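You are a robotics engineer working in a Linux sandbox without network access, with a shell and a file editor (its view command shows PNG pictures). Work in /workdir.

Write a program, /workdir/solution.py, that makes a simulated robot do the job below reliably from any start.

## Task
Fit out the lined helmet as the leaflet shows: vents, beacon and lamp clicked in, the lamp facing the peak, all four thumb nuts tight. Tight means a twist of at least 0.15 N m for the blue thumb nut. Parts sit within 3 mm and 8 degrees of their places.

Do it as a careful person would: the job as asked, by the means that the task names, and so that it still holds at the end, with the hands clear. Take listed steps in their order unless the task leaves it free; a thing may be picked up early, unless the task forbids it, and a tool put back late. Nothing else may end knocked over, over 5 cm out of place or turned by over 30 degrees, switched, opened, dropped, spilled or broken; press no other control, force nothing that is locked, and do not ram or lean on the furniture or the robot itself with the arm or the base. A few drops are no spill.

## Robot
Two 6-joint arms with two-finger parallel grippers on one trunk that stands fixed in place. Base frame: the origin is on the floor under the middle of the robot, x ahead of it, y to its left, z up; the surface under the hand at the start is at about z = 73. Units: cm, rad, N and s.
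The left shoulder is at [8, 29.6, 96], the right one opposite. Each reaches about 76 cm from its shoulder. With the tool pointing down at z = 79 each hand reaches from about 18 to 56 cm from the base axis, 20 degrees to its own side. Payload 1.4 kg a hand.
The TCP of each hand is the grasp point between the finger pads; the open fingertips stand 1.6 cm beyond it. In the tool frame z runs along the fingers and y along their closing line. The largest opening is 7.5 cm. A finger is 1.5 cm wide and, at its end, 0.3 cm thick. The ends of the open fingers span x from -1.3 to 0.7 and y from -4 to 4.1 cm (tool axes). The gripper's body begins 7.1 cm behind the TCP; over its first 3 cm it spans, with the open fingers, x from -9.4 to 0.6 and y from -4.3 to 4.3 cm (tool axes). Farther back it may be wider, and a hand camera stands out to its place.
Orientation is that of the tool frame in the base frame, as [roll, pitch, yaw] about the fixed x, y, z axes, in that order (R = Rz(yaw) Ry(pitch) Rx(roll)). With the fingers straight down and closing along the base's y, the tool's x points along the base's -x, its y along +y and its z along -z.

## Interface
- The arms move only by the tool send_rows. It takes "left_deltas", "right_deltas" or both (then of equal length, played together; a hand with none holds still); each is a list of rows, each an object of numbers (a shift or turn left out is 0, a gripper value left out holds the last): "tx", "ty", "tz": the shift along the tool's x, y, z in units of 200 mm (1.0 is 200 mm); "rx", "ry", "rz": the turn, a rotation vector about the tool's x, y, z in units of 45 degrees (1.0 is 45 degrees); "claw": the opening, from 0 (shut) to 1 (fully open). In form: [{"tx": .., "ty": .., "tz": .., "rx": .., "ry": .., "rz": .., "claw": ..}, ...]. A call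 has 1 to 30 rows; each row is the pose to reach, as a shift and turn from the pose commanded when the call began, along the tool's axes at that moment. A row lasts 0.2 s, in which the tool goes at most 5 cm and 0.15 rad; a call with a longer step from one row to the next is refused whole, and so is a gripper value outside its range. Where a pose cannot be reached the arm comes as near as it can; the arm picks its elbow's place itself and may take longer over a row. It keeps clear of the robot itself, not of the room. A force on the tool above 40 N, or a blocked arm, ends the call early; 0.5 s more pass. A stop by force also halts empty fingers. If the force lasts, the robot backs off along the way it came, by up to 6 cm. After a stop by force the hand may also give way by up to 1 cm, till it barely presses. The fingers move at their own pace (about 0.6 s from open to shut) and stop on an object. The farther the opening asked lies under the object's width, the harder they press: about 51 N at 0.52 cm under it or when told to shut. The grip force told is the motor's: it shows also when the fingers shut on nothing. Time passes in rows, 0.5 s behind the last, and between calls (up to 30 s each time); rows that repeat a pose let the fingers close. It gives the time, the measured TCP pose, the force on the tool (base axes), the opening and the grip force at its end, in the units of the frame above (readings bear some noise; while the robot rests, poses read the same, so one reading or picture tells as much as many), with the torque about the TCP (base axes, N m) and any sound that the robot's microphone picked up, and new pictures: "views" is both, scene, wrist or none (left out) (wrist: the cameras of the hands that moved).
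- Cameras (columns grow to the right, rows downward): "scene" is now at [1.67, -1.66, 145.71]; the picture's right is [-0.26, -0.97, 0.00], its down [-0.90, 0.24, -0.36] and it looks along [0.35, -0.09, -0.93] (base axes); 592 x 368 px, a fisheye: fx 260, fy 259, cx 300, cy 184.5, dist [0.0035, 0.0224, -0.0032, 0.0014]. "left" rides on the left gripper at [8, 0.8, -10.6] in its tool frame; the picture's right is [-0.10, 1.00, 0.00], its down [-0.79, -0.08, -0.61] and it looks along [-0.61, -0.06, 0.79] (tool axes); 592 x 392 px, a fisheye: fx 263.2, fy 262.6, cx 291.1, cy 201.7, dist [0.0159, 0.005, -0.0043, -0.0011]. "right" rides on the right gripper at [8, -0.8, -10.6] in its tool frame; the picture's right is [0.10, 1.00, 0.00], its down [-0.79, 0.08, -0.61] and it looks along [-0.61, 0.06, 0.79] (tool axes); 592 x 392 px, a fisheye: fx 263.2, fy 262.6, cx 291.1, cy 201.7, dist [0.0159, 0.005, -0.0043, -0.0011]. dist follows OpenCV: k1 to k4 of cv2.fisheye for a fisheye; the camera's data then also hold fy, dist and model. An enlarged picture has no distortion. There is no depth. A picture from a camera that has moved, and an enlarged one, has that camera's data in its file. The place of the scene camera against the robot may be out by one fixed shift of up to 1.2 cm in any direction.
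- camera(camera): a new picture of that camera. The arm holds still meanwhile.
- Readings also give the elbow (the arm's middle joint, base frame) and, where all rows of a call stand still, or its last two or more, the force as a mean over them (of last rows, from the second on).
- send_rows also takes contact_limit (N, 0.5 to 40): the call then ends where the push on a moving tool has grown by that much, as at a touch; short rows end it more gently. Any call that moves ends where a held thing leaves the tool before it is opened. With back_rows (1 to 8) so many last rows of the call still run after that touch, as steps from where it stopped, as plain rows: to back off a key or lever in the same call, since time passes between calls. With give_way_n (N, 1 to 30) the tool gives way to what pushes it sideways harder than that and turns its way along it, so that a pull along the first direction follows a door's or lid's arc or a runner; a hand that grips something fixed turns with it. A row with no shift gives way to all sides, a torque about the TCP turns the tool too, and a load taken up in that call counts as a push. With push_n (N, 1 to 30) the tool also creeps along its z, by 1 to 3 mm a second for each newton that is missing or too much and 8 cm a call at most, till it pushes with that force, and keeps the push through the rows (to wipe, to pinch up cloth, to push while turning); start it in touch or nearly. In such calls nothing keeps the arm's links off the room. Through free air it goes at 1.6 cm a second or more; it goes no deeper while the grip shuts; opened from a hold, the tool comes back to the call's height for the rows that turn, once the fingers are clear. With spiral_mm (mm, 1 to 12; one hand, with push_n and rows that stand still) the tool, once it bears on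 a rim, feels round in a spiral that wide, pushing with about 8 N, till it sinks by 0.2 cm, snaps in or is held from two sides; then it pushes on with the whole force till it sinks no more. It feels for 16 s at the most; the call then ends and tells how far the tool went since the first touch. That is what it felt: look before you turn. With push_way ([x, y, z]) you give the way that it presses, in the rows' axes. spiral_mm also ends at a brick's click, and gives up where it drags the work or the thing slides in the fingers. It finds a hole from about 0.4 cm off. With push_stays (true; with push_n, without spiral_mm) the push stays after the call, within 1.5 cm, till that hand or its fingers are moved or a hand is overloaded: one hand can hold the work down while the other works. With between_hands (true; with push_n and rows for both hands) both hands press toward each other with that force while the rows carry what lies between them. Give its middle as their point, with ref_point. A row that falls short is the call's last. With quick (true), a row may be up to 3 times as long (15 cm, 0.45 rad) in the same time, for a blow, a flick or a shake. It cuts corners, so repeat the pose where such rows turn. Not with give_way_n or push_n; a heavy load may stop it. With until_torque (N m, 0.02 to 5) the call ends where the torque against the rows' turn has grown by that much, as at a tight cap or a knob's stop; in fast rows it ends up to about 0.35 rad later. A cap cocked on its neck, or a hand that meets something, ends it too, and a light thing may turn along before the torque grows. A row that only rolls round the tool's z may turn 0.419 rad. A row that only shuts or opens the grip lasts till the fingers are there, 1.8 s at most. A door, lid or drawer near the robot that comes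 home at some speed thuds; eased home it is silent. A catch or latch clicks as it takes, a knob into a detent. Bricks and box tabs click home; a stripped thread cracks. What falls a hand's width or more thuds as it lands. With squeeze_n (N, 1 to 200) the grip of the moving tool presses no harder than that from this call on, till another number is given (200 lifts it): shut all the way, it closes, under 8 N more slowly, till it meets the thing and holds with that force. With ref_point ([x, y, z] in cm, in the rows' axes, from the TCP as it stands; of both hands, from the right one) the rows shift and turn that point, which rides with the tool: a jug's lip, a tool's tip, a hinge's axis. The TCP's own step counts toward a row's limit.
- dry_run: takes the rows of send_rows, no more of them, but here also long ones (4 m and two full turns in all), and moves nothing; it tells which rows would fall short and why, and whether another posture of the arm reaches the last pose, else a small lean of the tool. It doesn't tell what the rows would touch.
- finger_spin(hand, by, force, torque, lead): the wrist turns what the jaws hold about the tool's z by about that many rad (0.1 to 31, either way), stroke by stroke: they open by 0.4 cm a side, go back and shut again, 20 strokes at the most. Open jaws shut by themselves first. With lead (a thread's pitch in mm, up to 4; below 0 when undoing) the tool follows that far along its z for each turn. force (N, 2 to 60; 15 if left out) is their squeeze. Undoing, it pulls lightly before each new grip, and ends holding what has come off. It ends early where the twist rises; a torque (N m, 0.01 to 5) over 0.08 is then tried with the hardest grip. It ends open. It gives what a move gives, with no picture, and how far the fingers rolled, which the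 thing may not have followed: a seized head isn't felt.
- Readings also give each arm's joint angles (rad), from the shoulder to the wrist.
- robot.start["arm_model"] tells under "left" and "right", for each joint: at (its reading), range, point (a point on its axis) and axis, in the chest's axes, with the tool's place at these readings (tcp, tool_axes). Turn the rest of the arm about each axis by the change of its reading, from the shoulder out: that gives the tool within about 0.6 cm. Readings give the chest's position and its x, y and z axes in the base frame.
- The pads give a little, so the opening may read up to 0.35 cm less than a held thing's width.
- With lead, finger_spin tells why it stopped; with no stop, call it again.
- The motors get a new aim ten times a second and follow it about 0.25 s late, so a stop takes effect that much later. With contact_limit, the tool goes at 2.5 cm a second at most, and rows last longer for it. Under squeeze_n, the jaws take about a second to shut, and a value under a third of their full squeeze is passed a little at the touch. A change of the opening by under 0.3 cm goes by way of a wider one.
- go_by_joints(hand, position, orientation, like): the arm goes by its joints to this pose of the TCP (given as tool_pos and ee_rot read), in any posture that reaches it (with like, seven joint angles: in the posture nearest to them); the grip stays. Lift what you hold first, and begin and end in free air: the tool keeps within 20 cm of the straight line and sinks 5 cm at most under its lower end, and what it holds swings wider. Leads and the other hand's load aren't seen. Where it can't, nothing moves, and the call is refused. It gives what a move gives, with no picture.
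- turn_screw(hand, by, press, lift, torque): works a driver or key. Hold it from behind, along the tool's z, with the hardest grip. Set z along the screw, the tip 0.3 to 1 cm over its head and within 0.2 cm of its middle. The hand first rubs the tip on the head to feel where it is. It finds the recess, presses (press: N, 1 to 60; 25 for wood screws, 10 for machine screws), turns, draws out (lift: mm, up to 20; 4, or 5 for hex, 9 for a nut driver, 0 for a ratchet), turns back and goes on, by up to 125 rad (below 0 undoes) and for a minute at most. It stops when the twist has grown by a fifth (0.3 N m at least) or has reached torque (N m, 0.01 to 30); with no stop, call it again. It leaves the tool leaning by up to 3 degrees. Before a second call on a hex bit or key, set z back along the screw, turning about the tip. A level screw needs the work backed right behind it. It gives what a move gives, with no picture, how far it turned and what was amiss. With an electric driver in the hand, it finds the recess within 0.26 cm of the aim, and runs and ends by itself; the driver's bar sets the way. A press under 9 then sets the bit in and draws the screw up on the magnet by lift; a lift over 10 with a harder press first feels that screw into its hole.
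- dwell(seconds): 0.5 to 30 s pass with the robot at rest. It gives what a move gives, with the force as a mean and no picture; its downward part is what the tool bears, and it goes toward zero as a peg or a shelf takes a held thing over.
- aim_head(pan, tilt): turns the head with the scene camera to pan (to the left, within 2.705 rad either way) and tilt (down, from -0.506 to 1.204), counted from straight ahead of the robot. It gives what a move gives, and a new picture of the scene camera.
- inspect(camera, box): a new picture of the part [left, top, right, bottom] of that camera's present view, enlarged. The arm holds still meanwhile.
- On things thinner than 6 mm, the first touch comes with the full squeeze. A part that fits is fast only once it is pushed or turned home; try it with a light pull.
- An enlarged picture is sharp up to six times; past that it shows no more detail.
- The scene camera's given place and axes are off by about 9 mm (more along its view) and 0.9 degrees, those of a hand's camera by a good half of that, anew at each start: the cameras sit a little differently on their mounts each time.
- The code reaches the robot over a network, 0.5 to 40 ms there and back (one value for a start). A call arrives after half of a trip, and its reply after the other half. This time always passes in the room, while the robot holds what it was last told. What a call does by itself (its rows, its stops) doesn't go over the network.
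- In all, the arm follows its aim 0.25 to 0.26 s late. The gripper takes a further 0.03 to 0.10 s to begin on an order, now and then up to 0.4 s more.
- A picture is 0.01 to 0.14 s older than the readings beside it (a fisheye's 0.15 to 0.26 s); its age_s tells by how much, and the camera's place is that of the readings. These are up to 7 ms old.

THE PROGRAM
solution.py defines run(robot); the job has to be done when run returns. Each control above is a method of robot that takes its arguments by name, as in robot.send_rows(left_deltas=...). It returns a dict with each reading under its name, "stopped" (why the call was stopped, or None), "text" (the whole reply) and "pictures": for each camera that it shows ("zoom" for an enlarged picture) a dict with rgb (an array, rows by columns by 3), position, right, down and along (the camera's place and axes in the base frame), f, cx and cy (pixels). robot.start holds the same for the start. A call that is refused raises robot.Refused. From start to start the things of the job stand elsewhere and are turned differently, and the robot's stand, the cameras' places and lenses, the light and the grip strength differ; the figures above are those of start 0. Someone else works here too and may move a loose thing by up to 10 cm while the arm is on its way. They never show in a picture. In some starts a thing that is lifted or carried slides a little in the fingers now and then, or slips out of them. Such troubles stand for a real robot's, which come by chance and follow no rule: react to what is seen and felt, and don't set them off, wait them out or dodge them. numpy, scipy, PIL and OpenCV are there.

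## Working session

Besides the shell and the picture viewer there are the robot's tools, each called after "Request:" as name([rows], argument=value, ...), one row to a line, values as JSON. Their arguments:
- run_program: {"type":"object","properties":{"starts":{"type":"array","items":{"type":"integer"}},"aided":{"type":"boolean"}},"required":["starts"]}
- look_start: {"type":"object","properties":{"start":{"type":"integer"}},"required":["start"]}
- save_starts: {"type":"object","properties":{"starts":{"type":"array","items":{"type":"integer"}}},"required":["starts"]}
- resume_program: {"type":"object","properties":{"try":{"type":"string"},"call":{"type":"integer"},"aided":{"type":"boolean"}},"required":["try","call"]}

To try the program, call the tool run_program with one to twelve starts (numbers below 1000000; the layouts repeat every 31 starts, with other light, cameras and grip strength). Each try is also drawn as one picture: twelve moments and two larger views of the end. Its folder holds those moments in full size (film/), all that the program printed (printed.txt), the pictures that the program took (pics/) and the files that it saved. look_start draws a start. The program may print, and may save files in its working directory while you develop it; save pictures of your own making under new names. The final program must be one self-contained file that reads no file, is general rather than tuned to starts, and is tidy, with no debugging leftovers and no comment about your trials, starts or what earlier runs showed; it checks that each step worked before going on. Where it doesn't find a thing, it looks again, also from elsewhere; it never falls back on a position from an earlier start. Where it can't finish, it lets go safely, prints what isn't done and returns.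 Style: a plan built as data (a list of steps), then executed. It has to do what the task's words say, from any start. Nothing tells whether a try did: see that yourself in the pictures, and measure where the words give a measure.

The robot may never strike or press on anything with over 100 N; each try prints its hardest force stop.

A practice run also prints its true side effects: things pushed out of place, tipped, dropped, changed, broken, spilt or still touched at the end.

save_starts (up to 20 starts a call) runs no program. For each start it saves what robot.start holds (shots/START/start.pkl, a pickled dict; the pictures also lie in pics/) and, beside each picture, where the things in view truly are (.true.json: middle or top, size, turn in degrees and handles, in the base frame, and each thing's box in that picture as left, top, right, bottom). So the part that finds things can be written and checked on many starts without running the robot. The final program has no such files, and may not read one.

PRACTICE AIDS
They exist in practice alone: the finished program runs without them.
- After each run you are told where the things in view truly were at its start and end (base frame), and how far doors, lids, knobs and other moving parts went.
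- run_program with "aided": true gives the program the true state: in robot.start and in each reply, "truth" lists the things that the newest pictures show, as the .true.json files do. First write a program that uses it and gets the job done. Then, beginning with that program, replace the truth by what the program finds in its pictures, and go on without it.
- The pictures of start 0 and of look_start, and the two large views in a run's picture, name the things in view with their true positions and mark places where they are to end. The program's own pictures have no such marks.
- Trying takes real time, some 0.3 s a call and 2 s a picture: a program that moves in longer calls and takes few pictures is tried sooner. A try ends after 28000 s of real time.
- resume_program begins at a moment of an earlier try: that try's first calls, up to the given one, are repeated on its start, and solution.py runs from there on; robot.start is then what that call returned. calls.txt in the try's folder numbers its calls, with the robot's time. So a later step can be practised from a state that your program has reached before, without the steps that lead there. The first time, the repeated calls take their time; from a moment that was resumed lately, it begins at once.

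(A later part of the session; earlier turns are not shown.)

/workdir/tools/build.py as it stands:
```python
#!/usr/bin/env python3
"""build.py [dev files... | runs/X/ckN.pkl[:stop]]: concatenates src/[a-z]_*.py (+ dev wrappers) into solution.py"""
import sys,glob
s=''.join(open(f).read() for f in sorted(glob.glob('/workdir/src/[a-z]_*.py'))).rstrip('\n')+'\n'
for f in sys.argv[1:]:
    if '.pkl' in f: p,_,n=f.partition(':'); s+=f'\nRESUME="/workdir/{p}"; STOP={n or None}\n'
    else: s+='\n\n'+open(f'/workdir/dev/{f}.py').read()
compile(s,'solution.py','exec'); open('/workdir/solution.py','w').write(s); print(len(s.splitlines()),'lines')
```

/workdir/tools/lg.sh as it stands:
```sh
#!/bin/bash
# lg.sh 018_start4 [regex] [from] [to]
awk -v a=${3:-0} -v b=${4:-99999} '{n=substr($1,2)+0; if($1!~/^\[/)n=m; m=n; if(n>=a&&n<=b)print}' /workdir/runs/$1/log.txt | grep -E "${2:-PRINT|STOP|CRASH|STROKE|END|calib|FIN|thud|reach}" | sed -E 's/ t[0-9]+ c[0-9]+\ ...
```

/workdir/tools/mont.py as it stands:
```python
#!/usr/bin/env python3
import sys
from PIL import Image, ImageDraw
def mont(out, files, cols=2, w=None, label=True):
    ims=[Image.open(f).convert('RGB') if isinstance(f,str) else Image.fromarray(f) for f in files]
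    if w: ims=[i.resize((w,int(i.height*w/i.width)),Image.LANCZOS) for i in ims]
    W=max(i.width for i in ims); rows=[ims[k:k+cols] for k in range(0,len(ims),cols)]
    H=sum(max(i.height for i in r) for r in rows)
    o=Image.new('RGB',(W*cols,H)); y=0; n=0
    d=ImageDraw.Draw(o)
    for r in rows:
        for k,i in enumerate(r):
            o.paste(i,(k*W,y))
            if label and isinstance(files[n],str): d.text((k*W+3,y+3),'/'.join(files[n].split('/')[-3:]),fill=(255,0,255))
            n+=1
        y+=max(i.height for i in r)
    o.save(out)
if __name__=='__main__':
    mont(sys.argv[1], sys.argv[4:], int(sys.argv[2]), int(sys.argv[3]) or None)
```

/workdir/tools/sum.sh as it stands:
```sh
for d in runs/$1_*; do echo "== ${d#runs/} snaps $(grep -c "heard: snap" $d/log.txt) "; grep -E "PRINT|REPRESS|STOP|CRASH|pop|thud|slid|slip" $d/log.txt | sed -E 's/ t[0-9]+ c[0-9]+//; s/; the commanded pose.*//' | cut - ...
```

```bash
cd /workdir && cp -r src /tmp/src_1440 && python3 tools/build.py dbg && df -h /workdir | tail -1
```

```text
2464 lines
/dev/vda        252G   18G   64G  23% /
```

Request:
run_program(starts=[435,436,437,438,439,440,442,443,444,445,450,452])

```text
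start 435: the program ran to its end; ended at 1908 s after 1297 calls; force stops 0; side effects: none; picture: runs/031_start435/film.png
truly, at the start (base frame, cm): lamp rail middle [43.5, -53.1, 73.4], turned -10.0 degrees; helmet peak middle [59.5, -33.8, 75.7], turned -169.0 degrees; vent plug middle [35.2, 19.9, 75.1], turned 125.0 degrees; vent plug middle [69.0, 7.3, 73.9], turned 12.0 degrees; vent plug middle [69.4, 2.6, 73.9], turned -139.0 degrees; vent plug middle [48.6, 32.9, 73.9], turned 46.0 degrees; red beacon middle [49.0, 27.1, 75.8], turned 8.0 degrees; blue thumb nut middle [32.4, -43.6, 73.7], turned -141.0 degrees; blue thumb nut middle [38.5, -9.0, 74.9], turned 109.0 degrees; blue thumb nut middle [32.3, -9.0, 73.7], turned -23.0 degrees; blue thumb nut middle [33.6, -33.4, 73.7], turned -161.0 degrees; helmet lamp middle [49.6, 12.7, 76.1], turned 164.0 degrees; lined helmet middle [52.5, -5.0, 81.9], turned -90.0 degrees; helmet kit board middle [50.0, -7.0, 74.4], turned -90.0 degrees
truly, at the end (base frame, cm): lamp rail middle [52.4, -5.3, 88.2], turned 90.0 degrees; helmet peak middle [52.3, -18.0, 87.5], turned -90.0 degrees; vent plug middle [47.1, -8.1, 87.4], turned 38.0 degrees; vent plug middle [57.5, -8.1, 87.4], turned 40.0 degrees; vent plug middle [57.6, -2.1, 87.4], turned -99.0 degrees; vent plug middle [47.2, -2.1, 87.3], turned -112.0 degrees; red beacon middle [52.4, 4.2, 88.2], turned 88.0 degrees; blue thumb nut middle [56.0, -14.3, 87.9], turned 153.0 degrees; blue thumb nut middle [52.3, -9.5, 89.4], turned 81.0 degrees; blue thumb nut middle [52.4, -1.1, 89.4], turned -79.0 degrees; blue thumb nut middle [48.4, -14.3, 87.9], turned 162.0 degrees; helmet lamp middle [52.4, -5.4, 89.8], turned -90.0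 degrees

start 436: the program ran to its end; ended at 1935 s after 1280 calls; force stops 0; side effects: none; picture: runs/031_start436/film.png
truly, at the start (base frame, cm): lamp rail middle [37.6, -44.9, 74.6], turned -116.0 degrees; helmet peak middle [49.8, -38.1, 75.7], turned -178.0 degrees; vent plug middle [54.7, 32.7, 73.9], turned 73.0 degrees; vent plug middle [64.4, -1.1, 73.9], turned 84.0 degrees; vent plug middle [64.4, 16.9, 73.9], turned -62.0 degrees; vent plug middle [63.8, 28.8, 73.9], turned 148.0 degrees; red beacon middle [34.4, 20.6, 75.6], turned 91.0 degrees; blue thumb nut middle [26.4, -36.7, 73.7], turned 54.0 degrees; blue thumb nut middle [31.6, -24.6, 74.9], turned -90.0 degrees; blue thumb nut middle [31.4, -15.7, 74.9], turned 13.0 degrees; helmet lamp middle [31.6, 7.1, 76.1], turned 8.0 degrees; lined helmet middle [47.5, -5.0, 81.9], turned -90.0 degrees; helmet kit board middle [45.0, -7.0, 74.4], turned -90.0 degrees
truly, at the end (base frame, cm): lamp rail middle [47.4, -5.1, 88.2], turned 90.0 degrees; helmet peak middle [47.6, -17.8, 87.5], turned -90.0 degrees; vent plug middle [52.7, -2.0, 87.3], turned -39.0 degrees; vent plug middle [52.7, -8.0, 87.3], turned 110.0 degrees; vent plug middle [42.3, -8.0, 87.4], turned -132.0 degrees; vent plug middle [42.3, -2.0, 87.4], turned 137.0 degrees; red beacon middle [47.5, 4.2, 88.1], turned 132.0 degrees; blue thumb nut middle [43.7, -14.2, 87.9], turned -89.0 degrees; blue thumb nut middle [47.5, -1.0, 89.4], turned 138.0 degrees; blue thumb nut middle [51.3, -14.2, 87.9], turned -85.0 degrees; blue thumb nut middle [47.5, -9.4, 89.4], turned -123.0 degrees; helmet lamp middle [47.4, -5.3, 89.8], turned -90.0 degrees

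start 437: the program ran to its end; ended at 1880 s after 1237 calls; force stops 0; side effects: none; picture: runs/031_start437/film.png
truly, at the start (base frame, cm): lamp rail middle [33.4, -15.1, 74.6], turned 95.0 degrees; helmet peak middle [52.5, -28.2, 75.7], turned -90.0 degrees; vent plug middle [62.2, 31.0, 73.9], turned -70.0 degrees; vent plug middle [34.1, 26.7, 75.1], turned -142.0 degrees; vent plug middle [26.6, 3.7, 73.9], turned 11.0 degrees; vent plug middle [37.2, 20.8, 75.3], turned -50.0 degrees; red beacon middle [35.7, 37.5, 74.7], turned 142.0 degrees; blue thumb nut middle [28.1, -2.4, 73.7], turned 131.0 degrees; blue thumb nut middle [26.6, -33.2, 73.7], turned -111.0 degrees; blue thumb nut middle [43.7, -41.2, 74.1], turned -18.0 degrees; helmet lamp middle [29.9, 21.5, 76.1], turned -171.0 degrees; lined helmet middle [47.5, 0.0, 81.9], turned -90.0 degrees; helmet kit board middle [45.0, -2.0, 74.4], turned -90.0 degrees
truly, at the end (base frame, cm): lamp rail middle [47.4, -0.6, 88.2], turned 92.0 degrees; helmet peak middle [47.8, -13.2, 87.5], turned -88.0 degrees; vent plug middle [42.3, -3.5, 87.4], turned -167.0 degrees; vent plug middle [52.5, 2.8, 87.4], turned 141.0 degrees; vent plug middle [42.1, 2.5, 87.4], turned -178.0 degrees; vent plug middle [52.7, -3.2, 87.4], turned 125.0 degrees; red beacon middle [47.2, 8.8, 88.1], turned 82.0 degrees; blue thumb nut middle [47.3, 3.6, 89.4], turned 104.0 degrees; blue thumb nut middle [47.6, -4.8, 89.4], turned -55.0 degrees; blue thumb nut middle [51.5, -9.5, 87.9], turned 156.0 degrees; blue thumb nut middle [43.9, -9.7, 87.9], turned -8.0 degrees; helmet lamp middle [47.5, -0.7, 89.8], turned -88.0 degrees

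start 438: the program ran to its end; ended at 1658 s after 1114 calls; force stops 0; side effects: none; picture: runs/031_start438/film.png
truly, at the start (base frame, cm): lamp rail middle [28.5, -14.4, 74.3], turned 71.0 degrees; helmet peak middle [39.3, -19.7, 75.7], turned -6.0 degrees; vent plug middle [46.1, 42.6, 73.9], turned -53.0 degrees; vent plug middle [32.4, 11.3, 75.1], turned -5.0 degrees; vent plug middle [38.8, 40.7, 75.1], turned -163.0 degrees; vent plug middle [30.7, 29.0, 75.1], turned -91.0 degrees; red beacon middle [40.6, 21.5, 75.9], turned -7.0 degrees; blue thumb nut middle [45.7, -33.7, 74.9], turned -89.0 degrees; blue thumb nut middle [41.5, -36.3, 73.7], turned -28.0 degrees; blue thumb nut middle [34.1, -5.7, 74.9], turned 8.0 degrees; blue thumb nut middle [33.1, -40.2, 73.7], turned -175.0 degrees; helmet lamp middle [32.8, 21.2, 76.1], turned -46.0 degrees; lined helmet middle [47.5, 5.0, 81.9], turned -90.0 degrees; helmet kit board middle [45.0, 3.0, 74.4], turned -90.0 degrees
truly, at the end (base frame, cm): lamp rail middle [47.3, 4.8, 88.2], turned 89.0 degrees; helmet peak middle [47.2, -7.9, 87.5], turned -90.0 degrees; vent plug middle [42.0, 2.0, 87.4], turned 141.0 degrees; vent plug middle [52.4, 1.9, 87.4], turned -85.0 degrees; vent plug middle [52.5, 7.9, 87.4], turned 69.0 degrees; vent plug middle [42.1, 8.0, 87.4], turned -165.0 degrees; red beacon middle [47.4, 14.2, 88.1], turned 3.0 degrees; blue thumb nut middle [51.0, -4.3, 87.9], turned -101.0 degrees; blue thumb nut middle [43.4, -4.2, 87.9], turned -155.0 degrees; blue thumb nut middle [47.3, 9.0, 89.4], turned -42.0 degrees; blue thumb nut middle [47.2, 0.6, 89.4], turned 144.0 degrees; helmet lamp middle [47.3, 4.6, 89.8], turned -91.0 degrees

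start 439: the program ran to its end; ended at 1685 s after 1118 calls; force stops 0; side effects: none; picture: runs/031_start439/film.png
truly, at the start (base frame, cm): lamp rail middle [38.8, -38.0, 73.4], turned -12.0 degrees; helmet peak middle [52.5, -18.2, 75.7], turned -90.0 degrees; vent plug middle [44.2, 37.5, 75.1], turned 101.0 degrees; vent plug middle [30.3, 30.1, 75.1], turned 113.0 degrees; vent plug middle [43.9, 27.3, 75.1], turned 106.0 degrees; vent plug middle [26.6, 15.0, 73.9], turned 167.0 degrees; red beacon middle [33.3, 22.3, 75.9], turned 47.0 degrees; blue thumb nut middle [32.5, -25.7, 74.9], turned -97.0 degrees; blue thumb nut middle [46.1, -7.7, 74.9], turned 81.0 degrees; blue thumb nut middle [27.9, -21.4, 73.7], turned 81.0 degrees; blue thumb nut middle [52.8, -8.2, 74.9], turned -52.0 degrees; helmet lamp middle [60.0, 45.2, 76.1], turned 23.0 degrees; lined helmet middle [47.5, 10.0, 81.9], turned -90.0 degrees; helmet kit board middle [45.0, 8.0, 74.4], turned -90.0 degrees
truly, at the end (base frame, cm): lamp rail middle [47.3, 9.8, 88.2], turned 90.0 degrees; helmet peak middle [47.3, -2.8, 87.5], turned -90.0 degrees; vent plug middle [42.1, 13.0, 87.3], turned 12.0 degrees; vent plug middle [52.5, 13.1, 87.3], turned 141.0 degrees; vent plug middle [52.5, 7.1, 87.4], turned 54.0 degrees; vent plug middle [42.1, 7.0, 87.3], turned -143.0 degrees; red beacon middle [47.2, 19.2, 88.2], turned 169.0 degrees; blue thumb nut middle [43.5, 0.8, 87.9], turned -148.0 degrees; blue thumb nut middle [47.3, 5.6, 89.4], turned -42.0 degrees; blue thumb nut middle [51.1, 0.9, 87.9], turned 71.0 degrees; blue thumb nut middle [47.2, 14.0, 89.4], turned -166.0 degrees; helmet lamp middle [47.3, 9.7, 89.8], turned -90.0 degrees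; lined helmet middle [47.3, 9.8, 81.9], turned -90.0 degrees

start 440: the program ran to its end; ended at 1841 s after 1224 calls; force stops 0; side effects: none; picture: runs/031_start440/film.png
truly, at the start (base frame, cm): lamp rail middle [44.4, -31.2, 74.6], turned -121.0 degrees; helmet peak middle [30.4, -50.3, 74.5], turned 52.0 degrees; vent plug middle [39.2, 26.3, 75.3], turned 69.0 degrees; vent plug middle [53.0, 30.9, 75.1], turned 132.0 degrees; vent plug middle [31.5, 25.6, 75.3], turned -129.0 degrees; vent plug middle [25.2, -5.6, 75.1], turned -59.0 degrees; red beacon middle [58.5, 17.4, 74.7], turned -113.0 degrees; blue thumb nut middle [41.7, -40.2, 74.9], turned -7.0 degrees; blue thumb nut middle [30.1, -27.0, 74.9], turned 113.0 degrees; blue thumb nut middle [36.9, -28.1, 74.9], turned -86.0 degrees; blue thumb nut middle [23.9, -22.2, 74.0], turned -128.0 degrees; helmet lamp middle [29.9, 33.6, 74.9], turned -57.0 degrees; lined helmet middle [42.5, -5.0, 81.9], turned -90.0 degrees; helmet kit board middle [40.0, -7.0, 74.4], turned -90.0 degrees
truly, at the end (base frame, cm): lamp rail middle [42.6, -5.5, 88.2], turned -90.0 degrees; helmet peak middle [42.7, -18.1, 87.5], turned -90.0 degrees; vent plug middle [37.4, -2.3, 87.4], turned -18.0 degrees; vent plug middle [47.8, -2.2, 87.3], turned 15.0 degrees; vent plug middle [37.4, -8.3, 87.4], turned 104.0 degrees; vent plug middle [47.8, -8.2, 87.4], turned -114.0 degrees; red beacon middle [42.5, 3.9, 88.1], turned -147.0 degrees; blue thumb nut middle [38.9, -14.5, 87.9], turned -120.0 degrees; blue thumb nut middle [46.5, -14.4, 87.9], turned 133.0 degrees; blue thumb nut middle [42.7, -9.7, 89.4], turned -130.0 degrees; blue thumb nut middle [42.6, -1.3, 89.4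], turned 116.0 degrees; helmet lamp middle [42.6, -5.6, 89.8], turned -90.0 degrees; lined helmet middle [42.6, -5.5, 81.9], turned -90.0 degrees

start 442: the program ran to its end; ended at 1722 s after 1138 calls; force stops 0; side effects: none; picture: runs/031_start442/film.png
truly, at the start (base frame, cm): lamp rail middle [45.7, -44.3, 74.6], turned 31.0 degrees; helmet peak middle [47.5, -33.2, 75.7], turned -90.0 degrees; vent plug middle [30.6, 24.0, 75.1], turned -66.0 degrees; vent plug middle [26.9, 5.1, 75.1], turned 71.0 degrees; vent plug middle [44.9, 30.0, 75.1], turned 39.0 degrees; vent plug middle [58.4, 26.6, 73.9], turned 107.0 degrees; red beacon middle [31.4, 13.9, 75.9], turned -85.0 degrees; blue thumb nut middle [27.5, -11.9, 74.9], turned -179.0 degrees; blue thumb nut middle [24.9, -47.1, 74.1], turned 176.0 degrees; blue thumb nut middle [30.9, -51.1, 73.7], turned -45.0 degrees; blue thumb nut middle [28.9, -46.5, 74.1], turned -3.0 degrees; helmet lamp middle [44.1, 11.8, 76.1], turned -171.0 degrees; lined helmet middle [42.5, -5.0, 81.9], turned -90.0 degrees; helmet kit board middle [40.0, -7.0, 74.4], turned -90.0 degrees; helmet leaflet middle [69.8, -30.3, 86.3], turned -86.0 degrees
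truly, at the end (base frame, cm): lamp rail middle [42.2, -5.0, 88.2], turned 87.0 degrees; helmet peak middle [41.7, -17.7, 87.5], turned -93.0 degrees; vent plug middle [37.2, -1.5, 87.4], turned -151.0 degrees; vent plug middle [47.4, -8.0, 87.4], turned -60.0 degrees; vent plug middle [47.6, -2.0, 87.4], turned -82.0 degrees; vent plug middle [37.0, -7.5, 87.4], turned 2.0 degrees; red beacon middle [42.7, 4.4, 88.1], turned 42.0 degrees; blue thumb nut middle [42.5, -0.8, 89.4], turned 155.0 degrees; blue thumb nut middle [38.1, -13.8, 87.9], turned -151.0 degrees; blue thumb nut middle [42.1, -9.2, 89.4], turned -165.0 degrees; blue thumb nut middle [45.7, -14.2, 87.9], turned -3.0 degrees; helmet lamp middle [42.2, -5.2, 89.8], turned -92.0 degrees; lined helmet middle [42.3, -5.0, 81.9], turned -93.0 degrees

start 443: the program ran to its end; ended at 2202 s after 1535 calls; force stops 0; side effects: none; picture: runs/031_start443/film.png
truly, at the start (base frame, cm): lamp rail middle [54.4, -35.4, 74.6], turned 32.0 degrees; helmet peak middle [55.0, -20.9, 75.7], turned -46.0 degrees; vent plug middle [45.4, 25.8, 75.3], turned -5.0 degrees; vent plug middle [35.6, 29.5, 75.1], turned -120.0 degrees; vent plug middle [44.3, 40.7, 75.1], turned 23.0 degrees; red beacon middle [73.2, 38.5, 74.4], turned -93.0 degrees; blue thumb nut middle [38.0, -7.0, 74.9], turned -74.0 degrees; blue thumb nut middle [33.0, -33.3, 73.7], turned 84.0 degrees; blue thumb nut middle [46.0, -32.6, 74.9], turned 155.0 degrees; blue thumb nut middle [36.4, -37.4, 73.7], turned -164.0 degrees; helmet lamp middle [32.5, 16.6, 74.9], turned -15.0 degrees; lined helmet middle [52.5, 5.0, 81.9], turned -90.0 degrees; helmet kit board middle [50.0, 3.0, 74.4], turned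 -90.0 degrees
truly, at the end (base frame, cm): lamp rail middle [52.4, 4.4, 88.2], turned -88.0 degrees; helmet peak middle [52.8, -8.2, 87.5], turned -88.0 degrees; vent plug middle [57.7, 1.8, 87.5], turned 111.0 degrees; vent plug middle [47.3, 1.5, 87.4], turned 157.0 degrees; vent plug middle [57.5, 7.8, 87.3], turned -175.0 degrees; vent plug middle [47.1, 7.5, 87.3], turned -165.0 degrees; red beacon middle [52.2, 13.8, 88.2], turned -17.0 degrees; blue thumb nut middle [52.3, 8.6, 89.4], turned -130.0 degrees; blue thumb nut middle [48.9, -4.7, 87.9], turned 69.0 degrees; blue thumb nut middle [56.5, -4.5, 87.9], turned 58.0 degrees; blue thumb nut middle [52.6, 0.2, 89.4], turned 125.0 degrees; helmet lamp middle [52.5, 4.3, 89.8], turned -88.0 degrees

start 444: the program ran to its end; ended at 1677 s after 1133 calls; force stops 0; side effects: none; picture: runs/031_start444/film.png
truly, at the start (base frame, cm): lamp rail middle [22.2, -13.0, 73.4], turned 88.0 degrees; helmet peak middle [46.6, -31.8, 75.7], turned 157.0 degrees; vent plug middle [44.5, 32.8, 73.9], turned 58.0 degrees; vent plug middle [54.9, 28.9, 75.1], turned 133.0 degrees; vent plug middle [28.3, 8.0, 75.1], turned 70.0 degrees; vent plug middle [29.1, 26.8, 75.1], turned 77.0 degrees; red beacon middle [30.4, 34.5, 74.4], turned -7.0 degrees; blue thumb nut middle [25.2, -46.3, 73.7], turned -102.0 degrees; blue thumb nut middle [46.4, -43.2, 74.9], turned -25.0 degrees; blue thumb nut middle [32.1, -46.4, 73.7], turned 85.0 degrees; blue thumb nut middle [34.7, -24.7, 74.9], turned -174.0 degrees; helmet lamp middle [51.5, 13.8, 76.1], turned -12.0 degrees; lined helmet middle [42.5, -5.0, 81.9], turned -90.0 degrees; helmet kit board middle [40.0, -7.0, 74.4], turned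 -90.0 degrees
truly, at the end (base frame, cm): lamp rail middle [42.4, -5.1, 88.2], turned 90.0 degrees; helmet peak middle [42.4, -17.8, 87.5], turned -90.0 degrees; vent plug middle [37.2, -7.9, 87.4], turned 66.0 degrees; vent plug middle [37.2, -1.9, 87.4], turned -1.0 degrees; vent plug middle [47.6, -7.9, 87.4], turned -4.0 degrees; vent plug middle [47.6, -1.9, 87.4], turned -20.0 degrees; red beacon middle [42.5, 4.3, 88.1], turned -155.0 degrees; blue thumb nut middle [42.4, -9.3, 89.4], turned 2.0 degrees; blue thumb nut middle [46.2, -14.1, 87.9], turned -136.0 degrees; blue thumb nut middle [38.6, -14.1, 87.9], turned 91.0 degrees; blue thumb nut middle [42.5, -0.9, 89.4], turned -115.0 degrees; helmet lamp middle [42.4, -5.3, 89.8], turned -90.0 degrees; lined helmet middle [42.4, -5.1, 81.9], turned -90.0 degrees

start 445: the program ran to its end; ended at 1926 s after 1316 calls; force stops 0; side effects: none; picture: runs/031_start445/film.png
truly, at the start (base frame, cm): lamp rail middle [44.0, -40.9, 74.5], turned -60.0 degrees; helmet peak middle [56.7, -35.9, 75.7], turned -13.0 degrees; vent plug middle [45.2, 39.6, 73.9], turned 107.0 degrees; vent plug middle [70.1, 18.9, 73.9], turned 73.0 degrees; vent plug middle [49.0, 23.5, 75.1], turned 150.0 degrees; red beacon middle [51.3, 38.9, 74.7], turned 89.0 degrees; blue thumb nut middle [43.8, -17.6, 74.9], turned 176.0 degrees; blue thumb nut middle [64.7, -21.9, 74.9], turned -15.0 degrees; blue thumb nut middle [36.5, -18.0, 74.9], turned 86.0 degrees; blue thumb nut middle [38.8, -11.9, 74.9], turned 134.0 degrees; helmet lamp middle [39.9, 23.5, 76.1], turned 74.0 degrees; lined helmet middle [52.5, 0.0, 81.9], turned -90.0 degrees; helmet kit board middle [50.0, -2.0, 74.4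], turned -90.0 degrees
truly, at the end (base frame, cm): lamp rail middle [52.5, -0.6, 88.2], turned -89.0 degrees; helmet peak middle [52.7, -13.3, 87.5], turned -89.0 degrees; vent plug middle [57.7, 2.6, 87.3], turned 55.0 degrees; vent plug middle [57.7, -3.4, 87.4], turned -25.0 degrees; vent plug middle [47.2, 2.5, 87.4], turned 117.0 degrees; vent plug middle [47.3, -3.5, 87.4], turned 103.0 degrees; red beacon middle [52.4, 8.8, 88.1], turned 141.0 degrees; blue thumb nut middle [48.8, -9.7, 87.9], turned 139.0 degrees; blue thumb nut middle [52.4, 3.6, 89.4], turned -54.0 degrees; blue thumb nut middle [52.5, -4.8, 89.4], turned -19.0 degrees; blue thumb nut middle [56.4, -9.6, 87.9], turned 7.0 degrees; helmet lamp middle [52.5, -0.8, 89.8], turned -89.0 degrees

start 450: the program ran to its end; ended at 1723 s after 1149 calls; force stops 0; side effects: none; picture: runs/031_start450/film.png
truly, at the start (base frame, cm): lamp rail middle [54.5, -17.0, 74.6], turned 176.0 degrees; helmet peak middle [51.9, -36.9, 75.7], turned -158.0 degrees; vent plug middle [27.9, 12.9, 73.9], turned -95.0 degrees; vent plug middle [45.5, 17.3, 75.1], turned -106.0 degrees; vent plug middle [36.6, 21.5, 75.1], turned -31.0 degrees; vent plug middle [27.9, 20.1, 73.9], turned 57.0 degrees; red beacon middle [62.1, 22.5, 74.7], turned -139.0 degrees; blue thumb nut middle [39.7, -39.2, 74.9], turned -66.0 degrees; blue thumb nut middle [32.2, -21.4, 74.9], turned 87.0 degrees; blue thumb nut middle [27.6, -40.8, 73.7], turned -95.0 degrees; blue thumb nut middle [32.5, -38.7, 74.9], turned -166.0 degrees; helmet lamp middle [42.7, 41.5, 74.9], turned 82.0 degrees; lined helmet middle [47.5, 0.0, 81.9], turned -90.0 degrees; helmet kit board middle [45.0,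 -2.0, 74.4], turned -90.0 degrees
truly, at the end (base frame, cm): lamp rail middle [47.4, -0.2, 88.2], turned -91.0 degrees; helmet peak middle [47.2, -12.8, 87.5], turned -91.0 degrees; vent plug middle [52.5, -3.0, 87.4], turned -136.0 degrees; vent plug middle [42.1, -2.9, 87.3], turned 180.0 degrees; vent plug middle [52.6, 3.0, 87.4], turned -81.0 degrees; vent plug middle [42.2, 3.1, 87.4], turned 152.0 degrees; red beacon middle [47.5, 9.3, 88.1], turned -122.0 degrees; blue thumb nut middle [51.0, -9.2, 87.9], turned -154.0 degrees; blue thumb nut middle [47.4, 4.1, 89.4], turned 146.0 degrees; blue thumb nut middle [43.4, -9.1, 87.9], turned 154.0 degrees; blue thumb nut middle [47.3, -4.3, 89.4], turned 100.0 degrees; helmet lamp middle [47.4, -0.3, 89.8], turned -91.0 degrees

start 452: the program ran to its end; ended at 1768 s after 1164 calls; force stops 0; side effects: none; picture: runs/031_start452/film.png
truly, at the start (base frame, cm): lamp rail middle [27.7, -53.0, 73.4], turned 1.0 degrees; helmet peak middle [38.4, -33.5, 75.7], turned 5.0 degrees; vent plug middle [56.9, 12.3, 74.1], turned 118.0 degrees; vent plug middle [59.5, 18.3, 73.9], turned 77.0 degrees; vent plug middle [26.8, -4.5, 75.1], turned -118.0 degrees; vent plug middle [39.5, 16.9, 75.1], turned -13.0 degrees; red beacon middle [26.6, 18.1, 75.9], turned 12.0 degrees; blue thumb nut middle [27.2, -28.1, 74.9], turned -70.0 degrees; blue thumb nut middle [22.3, -45.5, 73.7], turned 149.0 degrees; blue thumb nut middle [41.0, -47.9, 74.9], turned 77.0 degrees; blue thumb nut middle [30.1, -42.6, 74.9], turned 40.0 degrees; helmet lamp middle [29.7, 25.2, 76.1], turned 171.0 degrees; lined helmet middle [42.5, -10.0, 81.9], turned -90.0 degrees; helmet kit board middle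 [40.0, -12.0, 74.4], turned -90.0 degrees
truly, at the end (base frame, cm): lamp rail middle [42.3, -10.1, 88.2], turned 88.0 degrees; helmet peak middle [42.0, -22.7, 87.5], turned -92.0 degrees; vent plug middle [37.3, -6.7, 87.4], turned -112.0 degrees; vent plug middle [47.6, -7.0, 87.4], turned 9.0 degrees; vent plug middle [47.5, -13.0, 87.4], turned -169.0 degrees; vent plug middle [37.1, -12.7, 87.4], turned -74.0 degrees; red beacon middle [42.7, -0.7, 88.1], turned -89.0 degrees; blue thumb nut middle [42.5, -5.9, 89.4], turned -108.0 degrees; blue thumb nut middle [38.3, -18.9, 87.9], turned 41.0 degrees; blue thumb nut middle [45.9, -19.2, 87.9], turned 64.0 degrees; blue thumb nut middle [42.2, -14.3, 89.4], turned 93.0 degrees; helmet lamp middle [42.3, -10.2, 89.8], turned -91.0 degrees; lined helmet middle [42.4, -10.1, 81.9], turned -92.0 degrees; helmet kit board middle [40.0, -12.0, 74.4], turned -90.0 degrees
```

```bash
cd /workdir && sh tools/sum.sh 031 2>&1 | cut -c1-200 | head -70; for d in runs/031_*; do echo "$d: $(cat $d/printed.txt | head -5 | cut -c1-150)"; done
```

```text
== 031_start435 snaps 6 
== 031_start436 snaps 6 
== 031_start437 snaps 6 
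== 031_start438 snaps 6 
== 031_start439 snaps 6 
== 031_start440 snaps 6 
[208] PRINT click in the near front vent: the fingers missed the vent
== 031_start442 snaps 6 
[192] REPRESS
== 031_start443 snaps 6 
[229] REPRESS
[242] PRINT click in the far front vent: the vent is not where it was
[252] REPRESS
[266] STOP stopped in row 8 (right hand): the arm was blocked
[300] STOP stopped in row 9 (right hand): the arm was blocked
[306] PRINT click in the far front vent: the vent does not click in
[314] REPRESS
== 031_start444 snaps 6 
== 031_start445 snaps 6 
== 031_start450 snaps 6 
== 031_start452 snaps 6 
runs/031_start435: 
runs/031_start436: 
runs/031_start437: 
runs/031_start438: 
runs/031_start439: 
runs/031_start440: 
runs/031_start442: 
runs/031_start443: 
runs/031_start444: 
runs/031_start445: 
runs/031_start450: 
runs/031_start452: 
```

View /workdir/runs/031_start443/film.png

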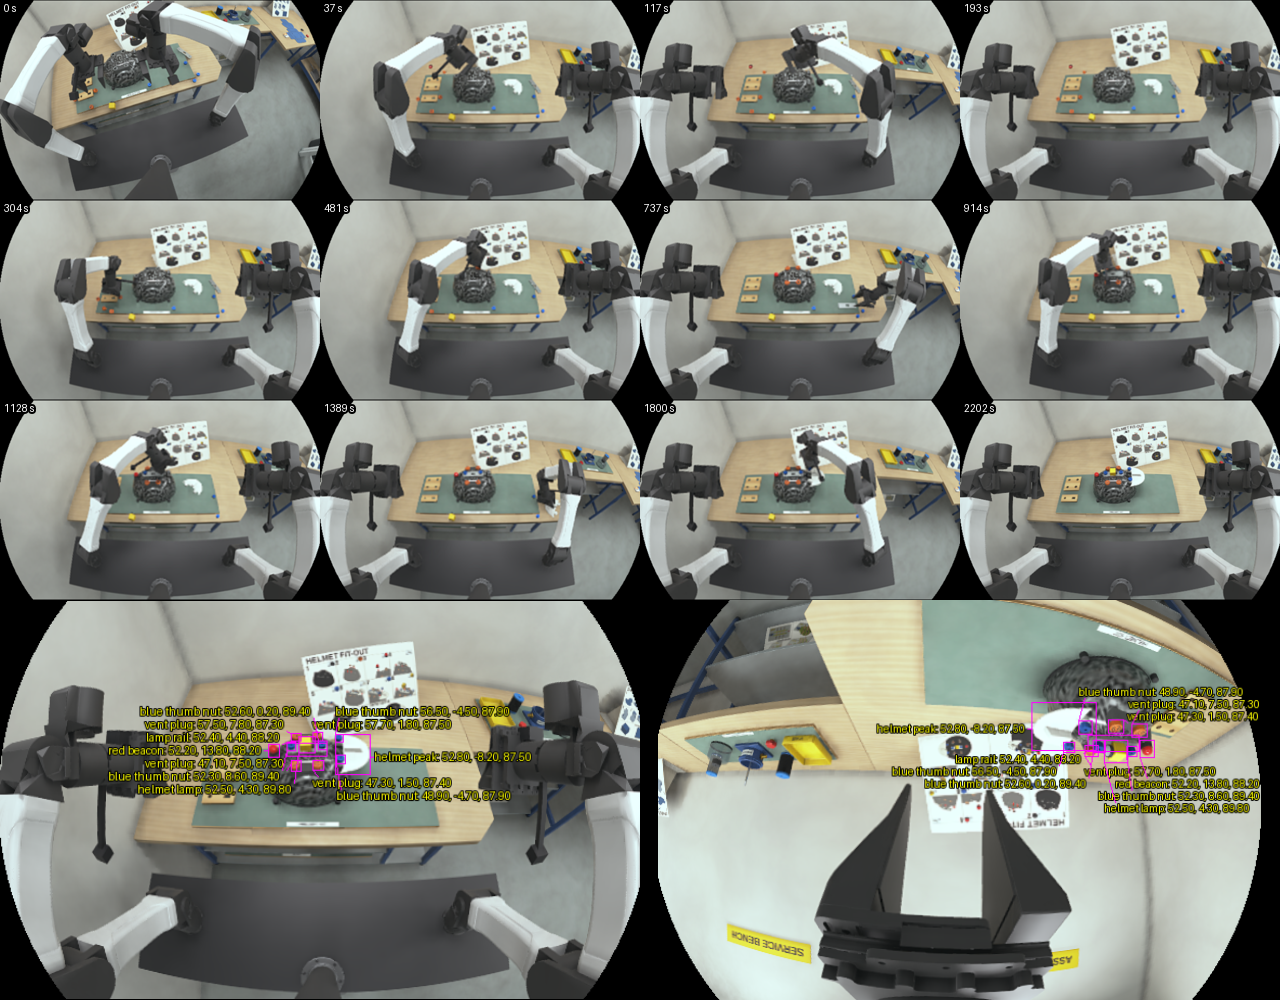

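```bash
cd /workdir && W=170 tools/lg.sh 031_start443 . 190 335 | head -150
```

```text
[190] refit [.05 -.04 .06 0. 0. .06] sup .97 n276 o51
[191] grip [0] {'squeeze': 12} 2.47
[192] grip [0] {} 2.44
[195] refit [0. -0. 0. -0. -0. -0.] sup .80 n259 o52
[195] refit [.03 -.02 .04 .22 1.62 .17] sup .97 n260 o53
[199] refit [-0. 0. -0. 0. 0. 0.] sup .97 n260 o54
[199] refit [0. 0. -.01 .1 -.07 .07] sup .97 n260 o55
[201] helmet [.01 -.1 .04 -.01 .03 -.05] sup .92 n110 o56
[201] offset [-.05 -.05 -1.43] F [.1 -.4 .9]
[202] inch [0. -.11 0.] got [-.06 -.03 -.14]
[203] helmet [-.06 -.11 -.04 -.02 .04 -.2] sup .93 n115 o57
[203] offset [-.08 -.04 -1.37] F [-3.7 3.6 .5]
[204] inch [-.02 -.1 0.] got [.04 .04 .1]
[205] helmet [-.03 -.06 .02 -.01 .04 -.06] sup .93 n111 o58
[205] offset [-.08 -.02 -1.41] F [-1.7 1. -.2]
[206] inch [-.02 -.08 0.] got [0. -.16 .01]
[207] helmet [-.02 -.12 .02 0. .02 -.09] sup .91 n114 o59
[207] offset [-.08 .09 -1.41] F [-1.4 1.2 -.5]
[208] inch [-.09 .09 -.98] got [.03 -.02 -.15]
[209] helmet [-.04 -.1 -.12 -.04 .04 -.16] sup .93 n121 o60
[209] offset [-.14 .11 -1.41] F [-9.9 10.7 1.7]
[211] helmet [-.02 -.02 -.06 -.02 .03 -.1] sup .93 n116 o61
[211] offset [-.14 .12 -1.43] F [2.7 -2.8 2.9]
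[214] helmet [.05 .08 -.02 -.01 -0. .07] sup .95 n108 o62
[214] offset [.04 -0. -1.42] F [2.8 -4.1 2.7]
[217] helmet [.11 .19 -.04 -.01 -.02 .22] sup .93 n104 o63
[217] offset [.23 -.1 -.72] F [3.2 -4.3 3.]
[219] helmet [.11 .17 -.03 -.02 -0. .17] sup .94 n106 o64
[219] offset [.21 -.12 -.71] F [-5.4 4.9 1.9]
[223] BEAR [.21 -.12 -.71] got [.03 -.31 -.07 1. -.6 -.74] pitch -38 False
[225] grip [2.9] {} 2.96
[226] grip [4.6] {} 4.55
[229] helmet [.03 .06 -.01 -.01 .01 -.06] sup .85 n80 o65
[229] refit [.18 -.19 .09 8.19 7.56 -.22] sup .98 n180 o66
[229] measure vent [5.36 -2.96 14.73] tilt 11 tw 
[229] REPRESS
[230] grip [3.6] {} 3.56
[233] helmet [.06 .04 -.03 .1 .05 .48] sup .94 n147 o67
[233] refit [.14 -.15 .05 3.39 1.74 -.05] sup .55 n106 o68
[233] measure vent [5.34 -2.94 14.69] tilt 4 tw 
[235] refit [0. 0. -.05 .05 .03 .01] sup .47 n156 o69
[237] refit [.1 -.14 -.13 .44 .29 -.02] sup .46 n163 o70
[237] refit [.11 -.14 -.14 .43 .34 .03] sup .46 n163 o71
[237] refit [-.03 -.03 -.06 .67 -.12 -.35] sup .47 n156 o72
[237] refit [.08 -.12 -.12 .38 .31 -.03] sup .46 n163 o73
[237] refit [.11 -.14 -.14 .41 .34 .02] sup .47 n163 o74
[239] refit [.24 -.16 -.06 .03 0. -.01] sup .37 n151 o75
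[241] refit [.28 -.19 -.09 .17 .06 -.02] sup .36 n155 o76
[241] refit [.28 -.19 -.09 .17 .08 -.04] sup .36 n155 o77
[241] refit [.1 -.07 -.27 -.43 -.67 -.11] sup .37 n167 o78
[241] refit [.29 -.2 -.06 -.02 -0. -.01] sup .37 n153 o79
[241] refit [.26 -.17 -.08 .13 .02 .07] sup .37 n152 o80
[242] PRINT click in the far front vent: the vent is not where it was
[249] helmet [-.02 -.05 0. .01 -0. .28] sup .72 n326 o81
[249] still vent [5.19 -2.82 14.8] .5 .9 
[252] still vent [-16.93 24.49 2.16] .75 .97 
[252] still vent [-8.25 35.77 2.16] .75 .94 
[252] still beacon [20.31 34.9 1.41] .75 .95 
[252] still nut [-16.14 -42.45 .75] .75 .95 
[252] still nut [-6.54 -37.71 1.95] .75 .97 
[252] still nut [-19.59 -38.29 .75] .75 .96 
[252] still nut [-14.54 -11.98 1.95] .75 .97 
[252] still nut [-14.54 -11.98 1.95] .75 .97 
[252] still lamp [-20.07 11.44 1.9] .75 .97 
[252] still lamp [-20.07 11.44 1.9] .75 .97 
[252] still peak [2.47 -26.06 2.68] .75 .97 
[252] still peak [2.47 -26.06 2.68] .75 .97 
[252] still rail [1.9 -40.47 1.52] .75 .92 
[252] still vent [-15. 30. 2.34] .75 .96 
[252] REPRESS
[253] grip [3.6] {} 3.56
[256] helmet [-.01 .11 -.03 -.07 -.02 0.] sup .98 n269 o82
[256] refit [.17 -.18 .03 7. 6.46 .4] sup .96 n164 o83
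[256] measure vent [5.35 -2.96 14.67] tilt 10 tw 
[258] refit [.21 -.37 .06 .11 .02 -.03] sup .77 n253 o84
[260] refit [-.15 .26 .07 .1 .02 .02] sup .76 n264 o85
[261] inch [-.2 .14 -.26] got [-.08 .09 -.39]
[262] refit [.05 -.06 .04 .11 .02 .01] sup .77 n268 o86
[263] grip [0] {'squeeze': 12} 2.55
[264] grip [0] {} 2.47
[266] STOP stopped in row 8 (right hand): the arm was blocked; the commanded pose is now the measured one
[266] BEAR [-.15 .16 -.43] got [-.03 .07 -.35 .02 -.42 -.28] pitch -52 False
[268] grip [2.9] {} 2.86
[269] grip [4.5] {} 4.45
[272] helmet [-.04 -.21 .03 -.09 -.02 .45] sup .95 n279 o87
[272] refit [-0. -.2 -.16 7.47 1.36 -.16] sup .98 n164 o88
[272] measure vent [5.19 -2.97 14.49] tilt 8 tw 
[274] refit [.09 -.43 .03 .12 -0. .01] sup .83 n260 o89
[276] refit [-.02 .24 .06 .12 -0. -.01] sup .82 n272 o90
[277] inch [.02 .37 .59] got [-.11 .31 -.12]
[278] refit [-.07 .08 .04 .12 0. -.06] sup .80 n268 o91
[279] inch [.07 .15 .74] got [.1 .13 .45]
[280] refit [.13 -.15 .07 .13 -.02 -0.] sup .80 n268 o92
[281] grip [0] {'squeeze': 12} 2.57
[282] grip [0] {} 2.47
[283] STOP stopped in row 8 (right hand): the arm was blocked; the commanded pose is now the measured one
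[283] BEAR [.01 .17 -.25] got [-.01 .03 -.11 -.06 .12 -.23] pitch -52 False
[285] grip [2.9] {} 2.96
[286] grip [4.6] {} 4.55
[289] helmet [.04 -.08 -.01 -.07 -.02 .98] sup .96 n276 o93
[289] refit [-0. -.16 -.2 7.03 -.08 -.06] sup .98 n166 o94
[289] measure vent [5.19 -2.94 14.44] tilt 7 tw 
[291] refit [.15 -.38 .09 .13 -.03 -.01] sup .84 n258 o95
[293] refit [-.19 .28 .1 .12 -.01 -.02] sup .81 n272 o96
[294] inch [0. .3 .68] got [-.04 .26 .14]
[295] refit [.05 -.08 .07 .12 -.01 -.02] sup .82 n272 o97
[296] inch [.09 -.04 .59] got [-.21 -.3 .32]
[297] refit [-0. -.01 .15 .13 -.02 -.03] sup .82 n271 o98
[298] grip [0] {'squeeze': 12} 2.52
[299] grip [0] {} 2.44
[300] STOP stopped in row 9 (right hand): the arm was blocked; the commanded pose is now the measured one
[300] BEAR [.01 .14 -.2] got [-.04 .05 -.05 .89 .51 -.21] pitch -49 False
[302] grip [2.9] {} 2.94
[303] grip [4.5] {} 4.55
[306] helmet [-0. .01 .09 -.03 -.03 .48] sup .97 n276 o99
[306] refit [-0. -.17 -.2 5.54 -.52 -.28] sup .98 n164 o100
[306] measure vent [5.19 -2.95 14.44] tilt 6 tw 
[306] PRINT click in the far front vent: the vent does not click in
[311] helmet [.04 -.19 0. 0. -.01 -.08] sup .68 n325 o101
[311] still vent [5.32 -3.01 14.8] .5 .87 
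[314] still vent [-16.93 24.49 2.16] .75 .97 
[314] still vent [-8.25 35.77 2.16] .75 .95 
[314] still beacon [20.31 34.9 1.41] .75 .95 
[314] still nut [-16.14 -42.45 .75] .75 .95 
[314] still nut [-6.54 -37.71 1.95] .75 .97 
[314] still nut [-19.59 -38.29 .75] .75 .96 
[314] still nut [-14.54 -11.98 1.95] .75 .97 
[314] still nut [-14.54 -11.98 1.95] .75 .97 
[314] still lamp [-20.07 11.44 1.9] .75 .97 
[314] still lamp [-20.07 11.44 1.9] .75 .97 
[314] still peak [2.47 -26.06 2.68] .75 .97 
[314] still peak [2.47 -26.06 2.68] .75 .97 
[314] still rail [1.9 -40.47 1.52] .75 .92 
[314] still vent [-15. 30. 2.34] .75 .96 
[314] REPRESS
[315] grip [3.6] {} 3.56
[319] helmet [-.03 -.15 -.05 .07 .02 -.05] sup .87 n140 o102
[319] refit [-.13 -.01 -.19 8.83 .31 -.57] sup .92 n110 o103
[319] measure vent [5.07 -2.78 14.46] tilt 9 tw 
[321] refit [.09 -.09 .06 .02 -.04 .01] sup .59 n165 o104
[323] refit [.16 -.13 -.03 1.6 -.4 -.21] sup .60 n162 o105
[323] refit [.2 -.17 -.06 1.85 -.38 -.23] sup .60 n159 o106
[323] refit [.18 -.15 -.05 1.78 -.34 -.19] sup .61 n159 o107
[323] refit [.17 -.14 -.04 1.73 -.31 -.09] sup .61 n162 o108
[323] refit [.17 -.14 -.04 1.85 -.37 -.18] sup .61 n162 o109
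[325] refit [-.01 .08 -.14 .14 .01 -0.] sup .61 n156 o110
[326] inch [-.28 .18 -.11] got [-.55 .4 -.6]
[327] refit [.21 -.04 -.03 .11 .02 .01] sup .54 n136 o111
[329] refit [.64 -.37 -.24 1.67 -.04 -.21] sup .58 n131 o112
[329] refit [.62 -.35 -.23 1.73 -.05 -.06] sup .58 n132 o113
```

```bash
cd /workdir && W=170 tools/lg.sh 031_start443 . 329 350 | head -40; python3 tools/mont.py /tmp/m.jpg 4 400 runs/031_start443/o05[369].jpg runs/031_start443/o06[0-6].jpg runs/031_start443/o083.jpg runs/031_start443/o100.jpg 2>&1 | tail -2; ls runs/031_start443 | head
```

```text
[329] refit [.64 -.37 -.24 1.67 -.04 -.21] sup .58 n131 o112
[329] refit [.62 -.35 -.23 1.73 -.05 -.06] sup .58 n132 o113
[329] refit [.63 -.36 -.23 1.7 -.05 -.03] sup .58 n132 o114
[329] refit [.64 -.36 -.24 1.72 -.07 -.04] sup .58 n132 o115
[329] refit [.64 -.36 -.24 1.74 -.06 -.04] sup .58 n132 o116
[330] inch [.44 -.28 .53] got [.14 -.24 .27]
[331] refit [.07 -.2 -.08 .1 -.02 -.04] sup .54 n163 o117
[333] refit [.32 -.37 -.21 2.06 -.05 -.29] sup .58 n153 o118
[333] refit [.34 -.38 -.22 2.08 -.01 -.26] sup .58 n152 o119
[333] refit [.33 -.38 -.21 2.09 -.06 -.33] sup .58 n153 o120
[333] refit [.33 -.38 -.22 2.12 -.12 -.37] sup .59 n151 o121
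[333] refit [.32 -.37 -.21 2.06 -.06 -.3] sup .58 n153 o122
[334] grip [0] {'squeeze': 12} 2.5
[335] grip [0] {} 2.42
[338] BEAR [.13 -.02 -.22] got [-.06 -.07 .06 -.35 -.78 -.01] pitch 34 False
[340] grip [2.9] {} 2.83
[341] grip [4.4] {} 4.42
[344] helmet [-.04 -.1 -.03 .07 -0. -.13] sup .86 n134 o123
[344] refit [-.15 0. -.21 7.94 -0. -.57] sup .92 n112 o124
[344] measure vent [5.05 -2.77 14.43] tilt 8 tw 
[346] refit [.21 .03 0. .12 -.03 -.03] sup .64 n165 o125
[348] refit [.01 -.01 -.16 .11 -.01 -.01] sup .59 n130 o126
[350] refit [.24 -.16 -.27 1.78 -.76 -.46] sup .66 n130 o127
[350] refit [.28 -.18 -.29 2.14 -.98 -.52] sup .70 n131 o128
[350] refit [.26 -.18 -.28 2.1 -.96 -.56] sup .69 n131 o129
[350] refit [.28 -.19 -.29 2.12 -.93 -.5] sup .69 n132 o130
[350] refit [.24 -.16 -.28 2.05 -.92 -.46] sup .69 n132 o131
calls.pkl
calls.txt
ck1031.pkl
ck119.pkl
ck1276.pkl
ck1310.pkl
ck1472.pkl
ck1527.pkl
ck154.pkl
ck365.pkl
```

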